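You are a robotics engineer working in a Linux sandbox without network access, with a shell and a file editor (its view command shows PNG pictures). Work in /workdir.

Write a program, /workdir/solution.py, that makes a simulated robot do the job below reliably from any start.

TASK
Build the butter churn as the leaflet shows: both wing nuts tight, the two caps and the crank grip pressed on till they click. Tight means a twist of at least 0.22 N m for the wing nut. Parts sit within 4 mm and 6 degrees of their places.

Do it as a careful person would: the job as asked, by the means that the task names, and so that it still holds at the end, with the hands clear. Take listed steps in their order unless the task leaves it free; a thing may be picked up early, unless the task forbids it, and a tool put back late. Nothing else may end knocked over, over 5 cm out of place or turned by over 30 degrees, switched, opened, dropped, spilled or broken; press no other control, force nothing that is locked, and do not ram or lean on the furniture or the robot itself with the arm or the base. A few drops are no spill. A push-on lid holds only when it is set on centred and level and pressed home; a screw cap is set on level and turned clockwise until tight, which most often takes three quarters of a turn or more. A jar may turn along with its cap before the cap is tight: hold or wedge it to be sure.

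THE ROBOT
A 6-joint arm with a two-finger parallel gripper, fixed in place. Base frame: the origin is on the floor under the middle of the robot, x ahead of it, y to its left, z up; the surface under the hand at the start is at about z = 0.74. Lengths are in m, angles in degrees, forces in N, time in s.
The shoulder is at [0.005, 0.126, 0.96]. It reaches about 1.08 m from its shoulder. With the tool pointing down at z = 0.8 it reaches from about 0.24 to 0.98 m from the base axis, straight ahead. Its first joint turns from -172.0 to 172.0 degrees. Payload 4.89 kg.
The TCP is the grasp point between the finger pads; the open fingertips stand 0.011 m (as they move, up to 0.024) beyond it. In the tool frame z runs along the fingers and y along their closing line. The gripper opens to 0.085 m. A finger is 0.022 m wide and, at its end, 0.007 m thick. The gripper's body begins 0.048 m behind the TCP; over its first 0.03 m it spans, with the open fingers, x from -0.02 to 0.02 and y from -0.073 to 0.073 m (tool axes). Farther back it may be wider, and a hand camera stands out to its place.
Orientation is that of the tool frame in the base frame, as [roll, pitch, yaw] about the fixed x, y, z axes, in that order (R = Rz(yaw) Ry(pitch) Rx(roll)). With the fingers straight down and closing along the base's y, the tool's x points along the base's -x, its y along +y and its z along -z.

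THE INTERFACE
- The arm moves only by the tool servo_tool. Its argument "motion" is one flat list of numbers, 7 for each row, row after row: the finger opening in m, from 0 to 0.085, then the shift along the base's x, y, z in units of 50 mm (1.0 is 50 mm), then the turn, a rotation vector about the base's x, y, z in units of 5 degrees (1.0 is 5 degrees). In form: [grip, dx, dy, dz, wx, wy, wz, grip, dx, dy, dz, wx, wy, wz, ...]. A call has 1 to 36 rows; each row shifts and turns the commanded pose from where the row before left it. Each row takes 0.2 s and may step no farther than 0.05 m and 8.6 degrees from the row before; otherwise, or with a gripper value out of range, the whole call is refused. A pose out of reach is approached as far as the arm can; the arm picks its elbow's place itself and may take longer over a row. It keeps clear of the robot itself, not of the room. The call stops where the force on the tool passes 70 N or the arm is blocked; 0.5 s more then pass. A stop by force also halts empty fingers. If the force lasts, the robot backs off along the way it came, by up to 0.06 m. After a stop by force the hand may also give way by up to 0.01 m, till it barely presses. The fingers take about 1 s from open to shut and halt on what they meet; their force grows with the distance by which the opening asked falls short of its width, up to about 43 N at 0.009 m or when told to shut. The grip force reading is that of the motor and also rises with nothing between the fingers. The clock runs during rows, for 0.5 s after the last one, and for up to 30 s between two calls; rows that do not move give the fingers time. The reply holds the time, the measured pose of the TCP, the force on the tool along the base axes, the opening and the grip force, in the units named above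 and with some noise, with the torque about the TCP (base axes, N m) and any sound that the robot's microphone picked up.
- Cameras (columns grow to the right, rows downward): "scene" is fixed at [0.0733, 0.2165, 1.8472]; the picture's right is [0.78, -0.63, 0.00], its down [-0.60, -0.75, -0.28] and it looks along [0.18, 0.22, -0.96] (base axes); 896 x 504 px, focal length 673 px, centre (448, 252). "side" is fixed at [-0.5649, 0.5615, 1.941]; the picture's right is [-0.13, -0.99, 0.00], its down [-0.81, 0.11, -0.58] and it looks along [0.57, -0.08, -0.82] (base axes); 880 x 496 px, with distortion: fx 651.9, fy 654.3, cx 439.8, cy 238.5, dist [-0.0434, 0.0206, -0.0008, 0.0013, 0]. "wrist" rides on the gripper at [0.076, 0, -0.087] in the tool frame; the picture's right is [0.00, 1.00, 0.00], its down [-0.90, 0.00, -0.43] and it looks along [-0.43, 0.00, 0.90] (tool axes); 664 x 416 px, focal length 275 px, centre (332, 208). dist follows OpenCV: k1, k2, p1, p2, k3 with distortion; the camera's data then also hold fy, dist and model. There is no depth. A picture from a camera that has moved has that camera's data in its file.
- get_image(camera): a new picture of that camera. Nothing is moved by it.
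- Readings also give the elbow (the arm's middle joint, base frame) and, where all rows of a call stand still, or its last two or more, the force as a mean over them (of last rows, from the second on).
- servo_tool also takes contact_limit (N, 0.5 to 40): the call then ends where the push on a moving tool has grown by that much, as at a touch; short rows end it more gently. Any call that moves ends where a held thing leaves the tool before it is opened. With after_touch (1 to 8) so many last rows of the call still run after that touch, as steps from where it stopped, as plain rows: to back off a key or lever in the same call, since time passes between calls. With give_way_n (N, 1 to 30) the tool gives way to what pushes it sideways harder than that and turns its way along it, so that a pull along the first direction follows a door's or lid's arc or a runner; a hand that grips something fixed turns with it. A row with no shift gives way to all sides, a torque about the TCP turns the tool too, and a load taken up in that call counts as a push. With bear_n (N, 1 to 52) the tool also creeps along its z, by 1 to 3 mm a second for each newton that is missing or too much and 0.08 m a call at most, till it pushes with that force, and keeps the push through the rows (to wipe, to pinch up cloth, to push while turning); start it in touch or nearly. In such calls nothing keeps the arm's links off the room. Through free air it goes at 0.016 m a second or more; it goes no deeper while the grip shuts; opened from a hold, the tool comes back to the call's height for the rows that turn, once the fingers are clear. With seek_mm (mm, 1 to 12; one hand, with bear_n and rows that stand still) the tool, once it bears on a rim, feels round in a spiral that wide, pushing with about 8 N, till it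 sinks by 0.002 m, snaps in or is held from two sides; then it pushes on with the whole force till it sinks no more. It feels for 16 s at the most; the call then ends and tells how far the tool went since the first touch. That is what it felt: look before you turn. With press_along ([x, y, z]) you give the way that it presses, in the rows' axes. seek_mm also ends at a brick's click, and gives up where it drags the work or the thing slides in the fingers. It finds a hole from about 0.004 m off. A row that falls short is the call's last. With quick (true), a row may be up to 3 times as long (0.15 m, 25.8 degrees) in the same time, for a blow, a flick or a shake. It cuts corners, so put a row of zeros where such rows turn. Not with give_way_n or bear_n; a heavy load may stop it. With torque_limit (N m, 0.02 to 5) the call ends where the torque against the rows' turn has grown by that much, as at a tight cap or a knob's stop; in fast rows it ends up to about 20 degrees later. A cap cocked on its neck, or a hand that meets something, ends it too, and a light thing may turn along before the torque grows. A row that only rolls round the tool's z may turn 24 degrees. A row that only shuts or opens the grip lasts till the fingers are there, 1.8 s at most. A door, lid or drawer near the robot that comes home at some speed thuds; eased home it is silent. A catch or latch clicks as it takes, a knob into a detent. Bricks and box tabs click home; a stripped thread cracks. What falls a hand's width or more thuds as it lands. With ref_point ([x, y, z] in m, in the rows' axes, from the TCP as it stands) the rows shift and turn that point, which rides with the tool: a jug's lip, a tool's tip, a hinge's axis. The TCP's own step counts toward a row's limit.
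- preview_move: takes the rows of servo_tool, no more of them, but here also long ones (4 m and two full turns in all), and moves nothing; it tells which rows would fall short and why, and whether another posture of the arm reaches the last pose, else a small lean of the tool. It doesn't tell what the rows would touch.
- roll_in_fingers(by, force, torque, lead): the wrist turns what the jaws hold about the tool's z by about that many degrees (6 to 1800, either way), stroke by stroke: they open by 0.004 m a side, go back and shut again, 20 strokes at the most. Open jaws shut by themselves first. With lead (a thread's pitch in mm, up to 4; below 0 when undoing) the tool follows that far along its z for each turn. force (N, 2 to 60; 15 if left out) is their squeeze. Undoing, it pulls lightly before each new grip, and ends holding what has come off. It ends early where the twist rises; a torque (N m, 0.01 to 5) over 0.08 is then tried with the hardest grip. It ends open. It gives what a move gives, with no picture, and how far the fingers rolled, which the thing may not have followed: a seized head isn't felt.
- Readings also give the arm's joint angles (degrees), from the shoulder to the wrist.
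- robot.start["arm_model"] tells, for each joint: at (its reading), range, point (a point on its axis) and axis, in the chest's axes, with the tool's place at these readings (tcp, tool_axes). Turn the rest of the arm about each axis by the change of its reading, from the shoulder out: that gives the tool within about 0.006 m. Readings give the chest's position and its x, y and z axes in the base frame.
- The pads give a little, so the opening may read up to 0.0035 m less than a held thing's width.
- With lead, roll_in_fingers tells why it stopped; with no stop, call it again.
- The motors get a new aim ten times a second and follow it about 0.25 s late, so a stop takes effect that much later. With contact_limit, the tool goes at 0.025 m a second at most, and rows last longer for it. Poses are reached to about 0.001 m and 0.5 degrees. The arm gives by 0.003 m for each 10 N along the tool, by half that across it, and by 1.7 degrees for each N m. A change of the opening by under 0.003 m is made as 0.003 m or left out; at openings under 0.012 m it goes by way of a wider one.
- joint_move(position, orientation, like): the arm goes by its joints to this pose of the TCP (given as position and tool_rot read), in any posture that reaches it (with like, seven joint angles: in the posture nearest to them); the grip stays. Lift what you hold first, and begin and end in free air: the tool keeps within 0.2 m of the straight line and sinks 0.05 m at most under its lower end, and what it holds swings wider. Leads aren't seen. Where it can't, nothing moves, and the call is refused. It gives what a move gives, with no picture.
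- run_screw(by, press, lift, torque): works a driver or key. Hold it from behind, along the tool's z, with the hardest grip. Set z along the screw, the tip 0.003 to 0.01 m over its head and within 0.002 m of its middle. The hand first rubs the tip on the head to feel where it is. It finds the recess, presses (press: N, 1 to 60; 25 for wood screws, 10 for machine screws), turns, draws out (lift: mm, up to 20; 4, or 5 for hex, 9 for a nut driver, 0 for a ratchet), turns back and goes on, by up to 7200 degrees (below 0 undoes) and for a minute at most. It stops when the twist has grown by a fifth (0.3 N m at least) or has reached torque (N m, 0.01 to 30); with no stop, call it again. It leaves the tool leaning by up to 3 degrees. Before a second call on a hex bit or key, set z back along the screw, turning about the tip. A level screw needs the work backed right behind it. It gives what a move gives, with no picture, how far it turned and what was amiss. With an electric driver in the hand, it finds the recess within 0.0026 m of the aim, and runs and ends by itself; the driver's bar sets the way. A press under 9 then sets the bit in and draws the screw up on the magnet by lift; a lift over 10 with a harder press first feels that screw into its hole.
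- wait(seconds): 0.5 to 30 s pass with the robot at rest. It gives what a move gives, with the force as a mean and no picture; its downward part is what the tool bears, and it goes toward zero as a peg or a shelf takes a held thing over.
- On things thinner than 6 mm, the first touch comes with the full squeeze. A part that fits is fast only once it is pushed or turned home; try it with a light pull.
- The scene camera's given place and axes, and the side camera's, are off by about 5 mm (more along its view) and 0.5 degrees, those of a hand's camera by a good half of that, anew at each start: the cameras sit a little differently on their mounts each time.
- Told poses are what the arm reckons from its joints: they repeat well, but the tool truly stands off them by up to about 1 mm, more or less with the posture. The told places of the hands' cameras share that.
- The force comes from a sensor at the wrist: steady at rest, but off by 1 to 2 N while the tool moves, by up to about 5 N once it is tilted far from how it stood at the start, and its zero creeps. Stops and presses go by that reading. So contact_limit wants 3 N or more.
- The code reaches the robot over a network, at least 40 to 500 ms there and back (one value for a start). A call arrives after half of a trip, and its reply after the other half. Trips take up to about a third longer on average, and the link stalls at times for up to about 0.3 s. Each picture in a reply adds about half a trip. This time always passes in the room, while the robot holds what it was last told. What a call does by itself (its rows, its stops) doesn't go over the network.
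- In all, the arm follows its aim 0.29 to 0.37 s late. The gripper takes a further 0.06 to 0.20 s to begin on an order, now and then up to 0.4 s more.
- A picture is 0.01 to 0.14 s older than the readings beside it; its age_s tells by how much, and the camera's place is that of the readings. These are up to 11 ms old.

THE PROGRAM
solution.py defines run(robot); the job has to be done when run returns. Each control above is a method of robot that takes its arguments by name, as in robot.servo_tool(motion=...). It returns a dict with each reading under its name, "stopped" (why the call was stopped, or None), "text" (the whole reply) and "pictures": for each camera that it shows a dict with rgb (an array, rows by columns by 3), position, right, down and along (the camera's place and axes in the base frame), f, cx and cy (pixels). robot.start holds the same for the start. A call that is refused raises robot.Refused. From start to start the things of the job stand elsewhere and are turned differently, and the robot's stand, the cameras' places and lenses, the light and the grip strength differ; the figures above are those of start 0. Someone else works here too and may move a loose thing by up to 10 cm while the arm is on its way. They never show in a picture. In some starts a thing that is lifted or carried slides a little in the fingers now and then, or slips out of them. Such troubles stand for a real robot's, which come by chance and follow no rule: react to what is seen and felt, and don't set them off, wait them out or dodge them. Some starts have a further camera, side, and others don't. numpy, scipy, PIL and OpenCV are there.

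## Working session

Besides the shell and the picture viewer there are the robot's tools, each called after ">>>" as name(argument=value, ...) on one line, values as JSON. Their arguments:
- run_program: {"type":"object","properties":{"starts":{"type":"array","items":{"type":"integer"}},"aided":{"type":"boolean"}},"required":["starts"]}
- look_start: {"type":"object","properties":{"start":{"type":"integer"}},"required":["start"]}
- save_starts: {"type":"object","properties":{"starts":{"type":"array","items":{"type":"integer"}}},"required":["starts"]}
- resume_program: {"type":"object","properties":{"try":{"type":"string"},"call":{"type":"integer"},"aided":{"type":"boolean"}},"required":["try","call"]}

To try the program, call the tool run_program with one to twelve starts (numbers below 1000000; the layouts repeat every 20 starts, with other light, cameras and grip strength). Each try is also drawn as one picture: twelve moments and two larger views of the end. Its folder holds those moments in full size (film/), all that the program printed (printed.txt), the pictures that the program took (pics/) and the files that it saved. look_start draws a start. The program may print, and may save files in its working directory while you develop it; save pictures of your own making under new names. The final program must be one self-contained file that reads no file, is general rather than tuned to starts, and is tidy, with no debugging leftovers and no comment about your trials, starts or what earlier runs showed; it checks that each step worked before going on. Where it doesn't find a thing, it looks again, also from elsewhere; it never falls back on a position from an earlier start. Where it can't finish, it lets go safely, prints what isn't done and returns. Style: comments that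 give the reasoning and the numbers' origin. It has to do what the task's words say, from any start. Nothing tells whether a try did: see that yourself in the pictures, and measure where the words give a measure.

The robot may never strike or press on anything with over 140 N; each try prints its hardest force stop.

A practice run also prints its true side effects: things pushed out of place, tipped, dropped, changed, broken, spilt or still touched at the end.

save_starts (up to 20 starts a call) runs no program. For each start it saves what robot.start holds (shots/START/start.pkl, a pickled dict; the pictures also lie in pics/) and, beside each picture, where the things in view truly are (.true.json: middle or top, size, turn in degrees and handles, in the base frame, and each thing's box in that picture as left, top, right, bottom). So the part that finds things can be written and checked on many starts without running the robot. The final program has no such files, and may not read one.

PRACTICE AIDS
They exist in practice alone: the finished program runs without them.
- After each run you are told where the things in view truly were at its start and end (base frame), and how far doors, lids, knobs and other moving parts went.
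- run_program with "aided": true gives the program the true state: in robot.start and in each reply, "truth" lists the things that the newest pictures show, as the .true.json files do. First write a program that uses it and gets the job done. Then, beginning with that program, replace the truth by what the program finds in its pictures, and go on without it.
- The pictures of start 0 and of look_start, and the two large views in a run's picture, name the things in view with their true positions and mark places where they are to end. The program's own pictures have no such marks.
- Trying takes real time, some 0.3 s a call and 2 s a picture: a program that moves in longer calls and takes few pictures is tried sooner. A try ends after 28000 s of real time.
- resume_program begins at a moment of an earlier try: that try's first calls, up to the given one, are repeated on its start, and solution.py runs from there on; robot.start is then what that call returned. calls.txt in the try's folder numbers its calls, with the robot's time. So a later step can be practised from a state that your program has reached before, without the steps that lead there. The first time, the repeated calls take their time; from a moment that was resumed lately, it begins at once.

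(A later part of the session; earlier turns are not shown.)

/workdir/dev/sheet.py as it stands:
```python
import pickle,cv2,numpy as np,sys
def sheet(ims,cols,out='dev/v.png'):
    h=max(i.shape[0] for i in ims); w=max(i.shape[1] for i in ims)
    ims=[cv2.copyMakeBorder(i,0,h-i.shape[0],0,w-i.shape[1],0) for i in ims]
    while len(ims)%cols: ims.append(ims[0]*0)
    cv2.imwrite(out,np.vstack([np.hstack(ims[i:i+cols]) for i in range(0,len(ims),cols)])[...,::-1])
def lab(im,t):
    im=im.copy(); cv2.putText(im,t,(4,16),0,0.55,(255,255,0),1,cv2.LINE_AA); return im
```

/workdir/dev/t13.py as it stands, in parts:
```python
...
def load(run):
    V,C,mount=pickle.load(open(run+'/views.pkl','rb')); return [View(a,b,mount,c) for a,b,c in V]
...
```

>>> run_program(starts=[0,2,5,7,10,13,16,19], aided=true)

```text
start 0: the program ran to its end; ended at 509 s after 273 calls; force stops 0; side effects: none; picture: runs/050_start0/film.png
truly, at the start (base frame, m): churn stand middle [0.273, 0.418, 0.83], turned -34.0 degrees; rubber seat middle [0.174, 0.703, 0.754], turned -31.0 degrees; churn pot middle [0.042, 0.778, 0.796], turned -31.0 degrees; square shaft middle [0.098, 0.51, 0.83], turned -31.0 degrees; wooden dasher middle [0.035, 0.56, 0.754], turned -31.0 degrees; wooden dasher middle [0.114, 0.613, 0.754], turned -31.0 degrees; wooden spacer middle [0.359, 0.209, 0.754], turned -43.0 degrees; splash lid middle [-0.044, 0.642, 0.754], turned -31.0 degrees; churn bridge middle [0.587, 0.285, 0.777], turned -43.0 degrees; flanged bush middle [0.403, 0.256, 0.75], turned -43.0 degrees; small gear middle [0.41, 0.161, 0.756], turned -43.0 degrees; thrust washer middle [0.454, 0.209, 0.754], turned -43.0 degrees; crank wheel middle [0.519, 0.08,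 0.761], turned -43.0 degrees; wing nut middle [0.458, 0.308, 0.753], turned 27.0 degrees; wing nut middle [0.51, 0.273, 0.753], turned 27.0 degrees; shaft cap middle [0.506, 0.181, 0.751], turned -43.0 degrees
truly, at the end (base frame, m): churn stand middle [0.273, 0.418, 0.83], turned -34.0 degrees; rubber seat middle [0.313, 0.484, 0.768], turned -85.0 degrees; churn pot middle [0.042, 0.778, 0.796], turned -31.0 degrees; square shaft middle [0.098, 0.51, 0.83], turned -31.0 degrees; wooden dasher middle [0.035, 0.56, 0.754], turned -31.0 degrees; wooden dasher middle [0.114, 0.613, 0.754], turned -31.0 degrees; wooden spacer middle [0.359, 0.209, 0.754], turned -43.0 degrees; splash lid middle [-0.044, 0.642, 0.754], turned -31.0 degrees; churn bridge middle [0.587, 0.285, 0.777], turned -43.0 degrees; flanged bush middle [0.403, 0.256, 0.75], turned -43.0 degrees; small gear middle [0.41, 0.161, 0.756], turned -43.0 degrees; thrust washer middle [0.454, 0.209, 0.754], turned -43.0 degrees; crank wheel middle [0.519, 0.08, 0.761], turned -43.0 degrees; wing nut middle [0.458, 0.308, 0.753], turned 27.0 degrees; wing nut middle [0.51, 0.273, 0.753], turned 27.0 degrees; shaft cap middle [0.506, 0.181, 0.751], turned -43.0 degrees
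DROP rubber seat off 107 up 175
The rubber seat: a move was cut short (test drop).
The rubber seat: the rubber seat is nowhere to be seen.
The rubber seat: the rubber seat is nowhere to be seen.
The rubber seat: the rubber seat is nowhere to be seen.
The rubber seat: the rubber seat is nowhere to be seen.
The rubber seat: the rubber seat is nowhere to be seen.
GIVEN UP the rubber seat could not be built in

start 2: the program ran to its end; ended at 202 s after 76 calls; force stops 0; side effects: none; picture: runs/050_start2/film.png
truly, at the start (base frame, m): churn stand middle [0.55, 0.506, 0.83], turned -48.0 degrees; rubber seat middle [0.426, 0.688, 0.754], turned -45.0 degrees; churn pot middle [0.315, 0.792, 0.796], turned -45.0 degrees; square shaft middle [0.306, 0.518, 0.83], turned -45.0 degrees; wooden dasher middle [0.257, 0.582, 0.754], turned -45.0 degrees; wooden dasher middle [0.346, 0.615, 0.754], turned -45.0 degrees; wooden spacer middle [0.607, 0.254, 0.754], turned -51.0 degrees; splash lid middle [0.2, 0.681, 0.754], turned -45.0 degrees; churn bridge middle [0.849, 0.371, 0.777], turned 152.0 degrees; flanged bush middle [0.657, 0.295, 0.75], turned -51.0 degrees; small gear middle [0.652, 0.2, 0.756], turned -51.0 degrees; thrust washer middle [0.702, 0.241, 0.754], turned -51.0 degrees; crank wheel middle [0.749, 0.105, 0.761], turned -51.0 degrees; wing nut middle [0.719, 0.339, 0.753], turned 19.0 degrees; wing nut middle [0.766, 0.297, 0.753], turned 19.0 degrees; shaft cap middle [0.75, 0.206, 0.751], turned -51.0 degrees
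truly, at the end (base frame, m): churn stand middle [0.55, 0.506, 0.83], turned -48.0 degrees; rubber seat middle [0.55, 0.507, 0.766], turned 155.0 degrees; churn pot middle [0.315, 0.792, 0.796], turned -45.0 degrees; square shaft middle [0.306, 0.518, 0.83], turned -45.0 degrees; wooden dasher middle [0.257, 0.582, 0.754], turned -45.0 degrees; wooden dasher middle [0.346, 0.615, 0.754], turned -45.0 degrees; wooden spacer middle [0.607, 0.254, 0.754], turned -51.0 degrees; splash lid middle [0.2, 0.681, 0.754], turned -45.0 degrees; churn bridge middle [0.849, 0.371, 0.777], turned 152.0 degrees; flanged bush middle [0.657, 0.295, 0.75], turned -51.0 degrees; small gear middle [0.652, 0.2, 0.756], turned -51.0 degrees; thrust washer middle [0.702, 0.241, 0.754], turned -51.0 degrees; crank wheel middle [0.749, 0.105, 0.761], turned -51.0 degrees; wing nut middle [0.719, 0.339, 0.753], turned 19.0 degrees; wing nut middle [0.766, 0.297, 0.753], turned 19.0 degrees; shaft cap middle [0.75, 0.206, 0.751], turned -51.0 degrees
DROP rubber seat off 0 up 69
The rubber seat: the hand met something on its way down.
The rubber seat: it is not seen on its seat.
seat done

start 5: the program ran to its end; ended at 120 s after 45 calls; force stops 0; side effects: none; picture: runs/050_start5/film.png
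truly, at the start (base frame, m): churn stand middle [0.439, 0.519, 0.83], turned -29.0 degrees; rubber seat middle [0.332, 0.738, 0.754], turned -42.0 degrees; churn pot middle [0.215, 0.866, 0.796], turned -43.0 degrees; square shaft middle [0.22, 0.563, 0.83], turned -42.0 degrees; wooden dasher middle [0.167, 0.624, 0.754], turned -42.0 degrees; wooden dasher middle [0.255, 0.662, 0.754], turned -42.0 degrees; wooden spacer middle [0.49, 0.279, 0.754], turned -52.0 degrees; splash lid middle [0.106, 0.721, 0.754], turned -42.0 degrees; churn bridge middle [0.8, 0.362, 0.773], turned 144.0 degrees; flanged bush middle [0.541, 0.319, 0.75], turned -52.0 degrees; small gear middle [0.533, 0.224, 0.756], turned -52.0 degrees; thrust washer middle [0.585, 0.264, 0.754], turned -52.0 degrees; crank wheel middle [0.628, 0.127, 0.761], turned -52.0 degrees; wing nut middle [0.604, 0.362, 0.753], turned 18.0 degrees; wing nut middle [0.65, 0.319, 0.753], turned 18.0 degrees; shaft cap middle [0.632, 0.229, 0.751], turned -52.0 degrees
truly, at the end (base frame, m): churn stand middle [0.439, 0.519, 0.83], turned -29.0 degrees; rubber seat middle [0.425, 0.499, 0.779], turned -170.0 degrees; churn pot middle [0.215, 0.866, 0.796], turned -43.0 degrees; square shaft middle [0.22, 0.563, 0.83], turned -42.0 degrees; wooden dasher middle [0.167, 0.624, 0.754], turned -42.0 degrees; wooden dasher middle [0.255, 0.662, 0.754], turned -42.0 degrees; wooden spacer middle [0.49, 0.279, 0.754], turned -52.0 degrees; splash lid middle [0.106, 0.721, 0.754], turned -42.0 degrees; churn bridge middle [0.8, 0.362, 0.773], turned 144.0 degrees; flanged bush middle [0.541, 0.319, 0.75], turned -52.0 degrees; small gear middle [0.533, 0.224, 0.756], turned -52.0 degrees; thrust washer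 middle [0.585, 0.264, 0.754], turned -52.0 degrees; crank wheel middle [0.628, 0.127, 0.761], turned -52.0 degrees; wing nut middle [0.604, 0.362, 0.753], turned 18.0 degrees; wing nut middle [0.65, 0.319, 0.753], turned 18.0 degrees; shaft cap middle [0.632, 0.229, 0.751], turned -52.0 degrees
DROP rubber seat off 1 up 147
The rubber seat: the hand met something on its way down.
seat done

start 7: the program ran to its end; ended at 193 s after 75 calls; force stops 0; side effects: none; picture: runs/050_start7/film.png
truly, at the start (base frame, m): churn stand middle [0.263, 0.489, 0.83], turned -50.0 degrees; rubber seat middle [0.188, 0.774, 0.754], turned -36.0 degrees; churn pot middle [0.062, 0.86, 0.796], turned -36.0 degrees; square shaft middle [0.096, 0.588, 0.83], turned -36.0 degrees; wooden dasher middle [0.037, 0.643, 0.754], turned -36.0 degrees; wooden dasher middle [0.12, 0.69, 0.754], turned -36.0 degrees; wooden spacer middle [0.323, 0.282, 0.754], turned -48.0 degrees; splash lid middle [-0.034, 0.732, 0.754], turned -36.0 degrees; churn bridge middle [0.577, 0.429, 0.777], turned 150.0 degrees; flanged bush middle [0.371, 0.325, 0.75], turned -48.0 degrees; small gear middle [0.369, 0.23, 0.756], turned -48.0 degrees; thrust washer middle [0.418, 0.273, 0.754], turned -48.0 degrees; crank wheel middle [0.47, 0.139, 0.761], turned -48.0 degrees; wing nut middle [0.431, 0.371, 0.753], turned 22.0 degrees; wing nut middle [0.479, 0.331, 0.753], turned 22.0 degrees; shaft cap middle [0.467, 0.24, 0.751], turned -48.0 degrees
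truly, at the end (base frame, m): churn stand middle [0.263, 0.489, 0.83], turned -50.0 degrees; rubber seat middle [0.264, 0.489, 0.766], turned 175.0 degrees; churn pot middle [0.062, 0.86, 0.796], turned -36.0 degrees; square shaft middle [0.096, 0.588, 0.83], turned -36.0 degrees; wooden dasher middle [0.037, 0.643, 0.754], turned -36.0 degrees; wooden dasher middle [0.12, 0.69, 0.754], turned -36.0 degrees; wooden spacer middle [0.323, 0.282, 0.754], turned -48.0 degrees; splash lid middle [-0.034, 0.732, 0.754], turned -36.0 degrees; churn bridge middle [0.577, 0.429, 0.777], turned 150.0 degrees; flanged bush middle [0.371, 0.325, 0.75], turned -48.0 degrees; small gear middle [0.369, 0.23, 0.756], turned -48.0 degrees; thrust washer middle [0.418, 0.273, 0.754], turned -48.0 degrees; crank wheel middle [0.47, 0.139, 0.761], turned -48.0 degrees; wing nut middle [0.431, 0.371, 0.753], turned 22.0 degrees; wing nut middle [0.479, 0.331, 0.753], turned 22.0 degrees; shaft cap middle [0.467, 0.24, 0.751], turned -48.0 degrees
DROP rubber seat off 0 up 63
The rubber seat: the hand met something on its way down.
The rubber seat: it is not seen on its seat.
seat done

start 10: the program ran to its end; ended at 141 s after 50 calls; force stops 0; side effects: none; picture: runs/050_start10/film.png
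truly, at the start (base frame, m): churn stand middle [0.407, 0.358, 0.83], turned -35.0 degrees; rubber seat middle [0.32, 0.582, 0.754], turned -45.0 degrees; churn pot middle [0.209, 0.686, 0.796], turned -45.0 degrees; square shaft middle [0.2, 0.412, 0.83], turned -45.0 degrees; wooden dasher middle [0.151, 0.476, 0.754], turned -45.0 degrees; wooden dasher middle [0.24, 0.509, 0.754], turned -45.0 degrees; wooden spacer middle [0.489, 0.112, 0.754], turned -40.0 degrees; splash lid middle [0.094, 0.575, 0.754], turned -45.0 degrees; churn bridge middle [0.781, 0.21, 0.777], turned 142.0 degrees; flanged bush middle [0.531, 0.161, 0.75], turned -40.0 degrees; small gear middle [0.543, 0.066, 0.756], turned -40.0 degrees; thrust washer middle [0.585, 0.116, 0.754], turned -40.0 degrees; crank wheel middle [0.655, -0.01, 0.761], turned -40.0 degrees; wing nut middle [0.584, 0.215, 0.753], turned 30.0 degrees; wing nut middle [0.637, 0.183, 0.753], turned 30.0 degrees; shaft cap middle [0.638, 0.09, 0.751], turned -40.0 degrees
truly, at the end (base frame, m): churn stand middle [0.407, 0.358, 0.83], turned -35.0 degrees; rubber seat middle [0.406, 0.358, 0.766], turned -78.0 degrees; churn pot middle [0.209, 0.686, 0.796], turned -45.0 degrees; square shaft middle [0.2, 0.412, 0.83], turned -45.0 degrees; wooden dasher middle [0.151, 0.476, 0.754], turned -45.0 degrees; wooden dasher middle [0.24, 0.509, 0.754], turned -45.0 degrees; wooden spacer middle [0.489, 0.112, 0.754], turned -40.0 degrees; splash lid middle [0.094, 0.575, 0.754], turned -45.0 degrees; churn bridge middle [0.781, 0.21, 0.777], turned 142.0 degrees; flanged bush middle [0.531, 0.161, 0.75], turned -40.0 degrees; small gear middle [0.543, 0.066, 0.756], turned -40.0 degrees; thrust washer middle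 [0.585, 0.116, 0.754], turned -40.0 degrees; crank wheel middle [0.655, -0.01, 0.761], turned -40.0 degrees; wing nut middle [0.584, 0.215, 0.753], turned 30.0 degrees; wing nut middle [0.637, 0.183, 0.753], turned 30.0 degrees; shaft cap middle [0.638, 0.09, 0.751], turned -40.0 degrees
DROP rubber seat off 1 up 19
The rubber seat: a move was cut short (test drop).
seat done

start 13: the program ran to its end; ended at 185 s after 77 calls; force stops 0; side effects: none; picture: runs/050_start13/film.png
truly, at the start (base frame, m): churn stand middle [0.414, 0.512, 0.83], turned -45.0 degrees; rubber seat middle [0.285, 0.688, 0.754], turned -45.0 degrees; churn pot middle [0.158, 0.79, 0.796], turned 47.0 degrees; square shaft middle [0.165, 0.518, 0.83], turned -45.0 degrees; wooden dasher middle [0.115, 0.582, 0.754], turned -45.0 degrees; wooden dasher middle [0.205, 0.615, 0.754], turned -45.0 degrees; wooden spacer middle [0.455, 0.224, 0.754], turned -40.0 degrees; splash lid middle [0.059, 0.681, 0.754], turned -45.0 degrees; churn bridge middle [0.769, 0.277, 0.777], turned -24.0 degrees; flanged bush middle [0.497, 0.274, 0.75], turned -40.0 degrees; small gear middle [0.509, 0.179, 0.756], turned -40.0 degrees; thrust washer middle [0.551, 0.228, 0.754], turned -40.0 degrees; crank wheel middle [0.621, 0.103, 0.761], turned -40.0 degrees; wing nut middle [0.549, 0.328, 0.753], turned 30.0 degrees; wing nut middle [0.603, 0.295, 0.753], turned 30.0 degrees; shaft cap middle [0.604, 0.203, 0.751], turned -40.0 degrees
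truly, at the end (base frame, m): churn stand middle [0.414, 0.512, 0.83], turned -45.0 degrees; rubber seat middle [0.413, 0.511, 0.766], turned -31.0 degrees; churn pot middle [0.158, 0.79, 0.796], turned 47.0 degrees; square shaft middle [0.165, 0.518, 0.83], turned -45.0 degrees; wooden dasher middle [0.115, 0.582, 0.754], turned -45.0 degrees; wooden dasher middle [0.205, 0.615, 0.754], turned -45.0 degrees; wooden spacer middle [0.455, 0.224, 0.754], turned -40.0 degrees; splash lid middle [0.059, 0.681, 0.754], turned -45.0 degrees; churn bridge middle [0.769, 0.277, 0.777], turned -24.0 degrees; flanged bush middle [0.497, 0.274, 0.75], turned -40.0 degrees; small gear middle [0.509, 0.179, 0.756], turned -40.0 degrees; thrust washer middle [0.551, 0.228, 0.754], turned -40.0 degrees; crank wheel middle [0.621, 0.103, 0.761], turned -40.0 degrees; wing nut middle [0.549, 0.328, 0.753], turned 30.0 degrees; wing nut middle [0.603, 0.295, 0.753], turned 30.0 degrees; shaft cap middle [0.604, 0.203, 0.751], turned -40.0 degrees
DROP rubber seat off 87 up 175
The rubber seat: a move was cut short (test drop).
seat done

start 16: the program ran to its end; ended at 573 s after 267 calls; force stops 0; side effects: none; picture: runs/050_start16/film.png
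truly, at the start (base frame, m): churn stand middle [0.363, 0.368, 0.83], turned -57.0 degrees; rubber seat middle [0.245, 0.58, 0.754], turned -42.0 degrees; churn pot middle [0.147, 0.692, 0.796], turned -15.0 degrees; square shaft middle [0.133, 0.406, 0.83], turned -42.0 degrees; wooden dasher middle [0.08, 0.467, 0.754], turned -42.0 degrees; wooden dasher middle [0.169, 0.504, 0.754], turned -42.0 degrees; wooden spacer middle [0.426, 0.143, 0.754], turned -47.0 degrees; splash lid middle [0.019, 0.563, 0.754], turned -42.0 degrees; churn bridge middle [0.66, 0.202, 0.777], turned -47.0 degrees; flanged bush middle [0.474, 0.187, 0.75], turned -47.0 degrees; small gear middle [0.473, 0.092, 0.756], turned -47.0 degrees; thrust washer middle [0.521, 0.136, 0.754], turned -47.0 degrees; crank wheel middle [0.576, 0.002, 0.761], turned -47.0 degrees; wing nut middle [0.532, 0.234, 0.753], turned 23.0 degrees; wing nut middle [0.582, 0.195, 0.753], turned 23.0 degrees; shaft cap middle [0.571, 0.104, 0.751], turned -47.0 degrees
truly, at the end (base frame, m): churn stand middle [0.363, 0.368, 0.83], turned -57.0 degrees; rubber seat middle [0.364, 0.364, 0.774], turned -49.0 degrees; churn pot middle [0.147, 0.692, 0.796], turned -15.0 degrees; square shaft middle [0.133, 0.406, 0.83], turned -42.0 degrees; wooden dasher middle [0.08, 0.467, 0.754], turned -42.0 degrees; wooden dasher middle [0.169, 0.504, 0.754], turned -42.0 degrees; wooden spacer middle [0.426, 0.143, 0.754], turned -47.0 degrees; splash lid middle [0.019, 0.563, 0.754], turned -42.0 degrees; churn bridge middle [0.66, 0.202, 0.777], turned -47.0 degrees; flanged bush middle [0.474, 0.187, 0.75], turned -47.0 degrees; small gear middle [0.473, 0.092, 0.756], turned -47.0 degrees; thrust washer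 middle [0.521, 0.136, 0.754], turned -47.0 degrees; crank wheel middle [0.576, 0.002, 0.761], turned -47.0 degrees; wing nut middle [0.532, 0.234, 0.753], turned 23.0 degrees; wing nut middle [0.582, 0.195, 0.753], turned 23.0 degrees; shaft cap middle [0.571, 0.104, 0.751], turned -47.0 degrees
DROP rubber seat off 70 up 176
The rubber seat: a move was cut short (test drop).
The rubber seat: the rubber seat is nowhere to be seen.
The rubber seat: the rubber seat is nowhere to be seen.
The rubber seat: the rubber seat is nowhere to be seen.
The rubber seat: the rubber seat is nowhere to be seen.
The rubber seat: it is not seen on its seat.
GIVEN UP the rubber seat could not be built in

start 19: the program ran to its end; ended at 198 s after 77 calls; force stops 0; side effects: none; picture: runs/050_start19/film.png
truly, at the start (base frame, m): churn stand middle [0.259, 0.468, 0.83], turned -53.0 degrees; rubber seat middle [0.179, 0.723, 0.754], turned -45.0 degrees; churn pot middle [0.083, 0.837, 0.796], turned 82.0 degrees; square shaft middle [0.059, 0.554, 0.83], turned -45.0 degrees; wooden dasher middle [0.009, 0.617, 0.754], turned -45.0 degrees; wooden dasher middle [0.099, 0.651, 0.754], turned -45.0 degrees; wooden spacer middle [0.357, 0.242, 0.754], turned -40.0 degrees; splash lid middle [-0.047, 0.716, 0.754], turned -45.0 degrees; churn bridge middle [0.667, 0.284, 0.777], turned 151.0 degrees; flanged bush middle [0.399, 0.292, 0.75], turned -40.0 degrees; small gear middle [0.411, 0.197, 0.756], turned -40.0 degrees; thrust washer middle [0.453, 0.246, 0.754], turned -40.0 degrees; crank wheel middle [0.523, 0.121, 0.761], turned -40.0 degrees; wing nut middle [0.452, 0.345, 0.753], turned 30.0 degrees; wing nut middle [0.506, 0.313, 0.753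], turned 30.0 degrees; shaft cap middle [0.506, 0.221, 0.751], turned -40.0 degrees
truly, at the end (base frame, m): churn stand middle [0.259, 0.468, 0.83], turned -53.0 degrees; rubber seat middle [0.259, 0.468, 0.766], turned -168.0 degrees; churn pot middle [0.083, 0.837, 0.796], turned 82.0 degrees; square shaft middle [0.059, 0.554, 0.83], turned -45.0 degrees; wooden dasher middle [0.009, 0.617, 0.754], turned -45.0 degrees; wooden dasher middle [0.099, 0.651, 0.754], turned -45.0 degrees; wooden spacer middle [0.357, 0.242, 0.754], turned -40.0 degrees; splash lid middle [-0.047, 0.716, 0.754], turned -45.0 degrees; churn bridge middle [0.667, 0.284, 0.777], turned 151.0 degrees; flanged bush middle [0.399, 0.292, 0.75], turned -40.0 degrees; small gear middle [0.411, 0.197, 0.756], turned -40.0 degrees; thrust washer middle [0.453, 0.246, 0.754], turned -40.0 degrees; crank wheel middle [0.523, 0.121, 0.761], turned -40.0 degrees; wing nut middle [0.452, 0.345, 0.753], turned 30.0 degrees; wing nut middle [0.506, 0.313, 0.753], turned 30.0 degrees; shaft cap middle [0.506, 0.221, 0.751], turned -40.0 degrees
DROP rubber seat off 0 up 162
The rubber seat: a move was cut short (test drop).
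The rubber seat: it is not seen on its seat.
seat done
```

```bash
cd /workdir; for s in 5 0 16; do echo "--- $s"; sed -n '/#####/,$p' runs/050_start$s/log.txt | awk '/DROP/{c=1} c' | awk '!/or_askew/ || $0 ~ / 0\.[4-9][0-9] \[/' | cut -c1-190 | head -14; done; cd dev; python - <<'EOF'
from lib import *
ims=[]
for s,ns in ((5,(14,15)),(0,(13,14)),(16,(13,14))):
    V,C,m=pickle.load(open(f'/workdir/runs/050_start{s}/views.pkl','rb')); ims+=[lab(V[n][0]['rgb'],f'{s} v{n}') for n in ns]
sheet(ims,2,'v.png')
EOF
```

```text
--- 5
!! DROP rubber seat off 1 up 147
!! The rubber seat: the hand met something on its way down.
  66 confirm rubber seat v[14, 15] 0.33 [ 438.33  518.9   763.68    0.08   -0.08 -128.69] d [-0.2  -0.35 -0.01  0.08 -0.08 -0.  ]
  67 confirm rubber seat v[15] 0.38 [ 438.81  519.02  763.69    0.01   -0.01 -128.69] d [ 0.28 -0.23  0.    0.01 -0.01  0.  ]
!! seat done
== end call 45 real 460 sim clock: 119.8 clicks 0
--- 0
!! DROP rubber seat off 107 up 175
   #32 servo {} [302.6 480.9 958.9] yaw 11.2 F [-0.24, -0.04, -0.14] T [0.02, 0.0, 0.0] w 23.7 0.0 ['heard: thud']
!! The rubber seat: a move was cut short (test drop).
  38 or_askew rubber seat v[13, 14] 0.40 [307.46 476.29 764.4   -8.3    3.8    0.25] d [  0.16   0.05   2.71 -15.93   3.8    0.25]
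  39 or_askew rubber seat v[13, 14] 0.40 [307.53 476.26 764.35  -8.17   3.92   0.26] d [  0.14  -0.12   2.92 -15.79   3.92   0.26]
  40 or_askew rubber seat v[13, 14] 0.40 [307.58 476.28 764.25  -8.08   3.97   0.26] d [ -0.09  -0.45   3.08 -15.71   3.97   0.26]
  41 or_askew rubber seat v[13, 14] 0.40 [307.56 476.25 764.32  -8.1    3.98   0.26] d [ -0.1   -0.42   3.06 -15.72   3.98   0.26]
  42 or_askew rubber seat v[13, 14] 0.40 [307.37 475.99 765.05  -8.37   4.08   0.27] d [  0.74   0.82   1.14 -16.     4.08   0.27]
  43 or_askew rubber seat v[13, 14] 0.40 [307.18 475.83 765.57  -8.56   4.04   0.27] d [  0.99   1.38   0.72 -16.19   4.04   0.27]
  44 or_askew rubber seat v[14, 13] 0.40 [307.35 475.98 765.11  -8.38   4.1    0.27] d [  0.64   1.08   0.95 -16.01   4.1    0.27]
   #62 servo {} [-138.5  403.1 1024.9] yaw 108.7 F [0.2, 0.5, -0.3] T [-0.06, 0.02, -0.01] w 84.9 0.1 ["out of reach, approached as far as the arm can: row 2 (row 2: the arm would meet the r
!! The rubber seat: the rubber seat is nowhere to be seen.
  61 or_askew rubber seat v[35, 36] 0.41 [307.78 476.03 763.88  -7.5    4.43   0.29] d [  0.44  -0.41   2.84 -15.12   4.43   0.29]
  62 or_askew rubber seat v[35, 36] 0.41 [307.81 476.1  763.74  -7.48   4.43   0.29] d [  0.41  -0.43   2.88 -15.11   4.43   0.29]
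--- 16
!! DROP rubber seat off 70 up 176
   #33 servo {} [403.  324.2 959.5] yaw -42.9 F [0.05, 0.65, -0.74] T [-0.13, 0.03, -0.01] w 23.2 0.0 ['heard: thud']
!! The rubber seat: a move was cut short (test drop).
  54 or_askew rubber seat v[14, 13] 0.56 [429.68 350.04 769.13   2.99   6.66   0.45] d [-0.67 -1.5   6.11 -4.64  6.66  0.45]
  55 or_askew rubber seat v[14, 13] 0.56 [429.68 350.04 769.13   2.99   6.66   0.45] d [-0.67 -1.5   6.11 -4.64  6.66  0.45]
  56 or_askew rubber seat v[14, 13] 0.56 [429.65 350.03 769.21   2.99   6.69   0.45] d [-0.47 -1.46  5.76 -4.63  6.69  0.45]
  57 or_askew rubber seat v[14, 13] 0.56 [429.66 350.04 769.17   2.99   6.67   0.45] d [-0.51 -1.45  5.79 -4.64  6.67  0.45]
  58 or_askew rubber seat v[14, 13] 0.56 [429.64 350.03 769.25   2.99   6.72   0.45] d [-0.43 -1.35  5.34 -4.64  6.72  0.45]
  59 or_askew rubber seat v[14, 13] 0.56 [429.65 350.02 769.26   2.98   6.74   0.45] d [-0.51 -1.38  5.5  -4.65  6.74  0.45]
  60 or_askew rubber seat v[14, 13] 0.56 [429.38 349.86 770.49   3.06   7.64   0.51] d [ 2.14 -1.23  1.55 -4.57  7.64  0.51]
!! The rubber seat: the rubber seat is nowhere to be seen.
  75 or_askew rubber seat v[36, 35] 0.57 [429.76 350.15 769.29   3.03   6.72   0.45] d [-0.71 -1.55  6.31 -4.59  6.72  0.45]
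  76 or_askew rubber seat v[36, 35] 0.57 [429.76 350.15 769.29   3.03   6.72   0.45] d [-0.71 -1.55  6.31 -4.59  6.72  0.45]
  77 or_askew rubber seat v[36, 35] 0.57 [429.72 350.13 769.41   3.05   6.78   0.45] d [-0.5  -1.5   5.97 -4.58  6.78  0.45]
```

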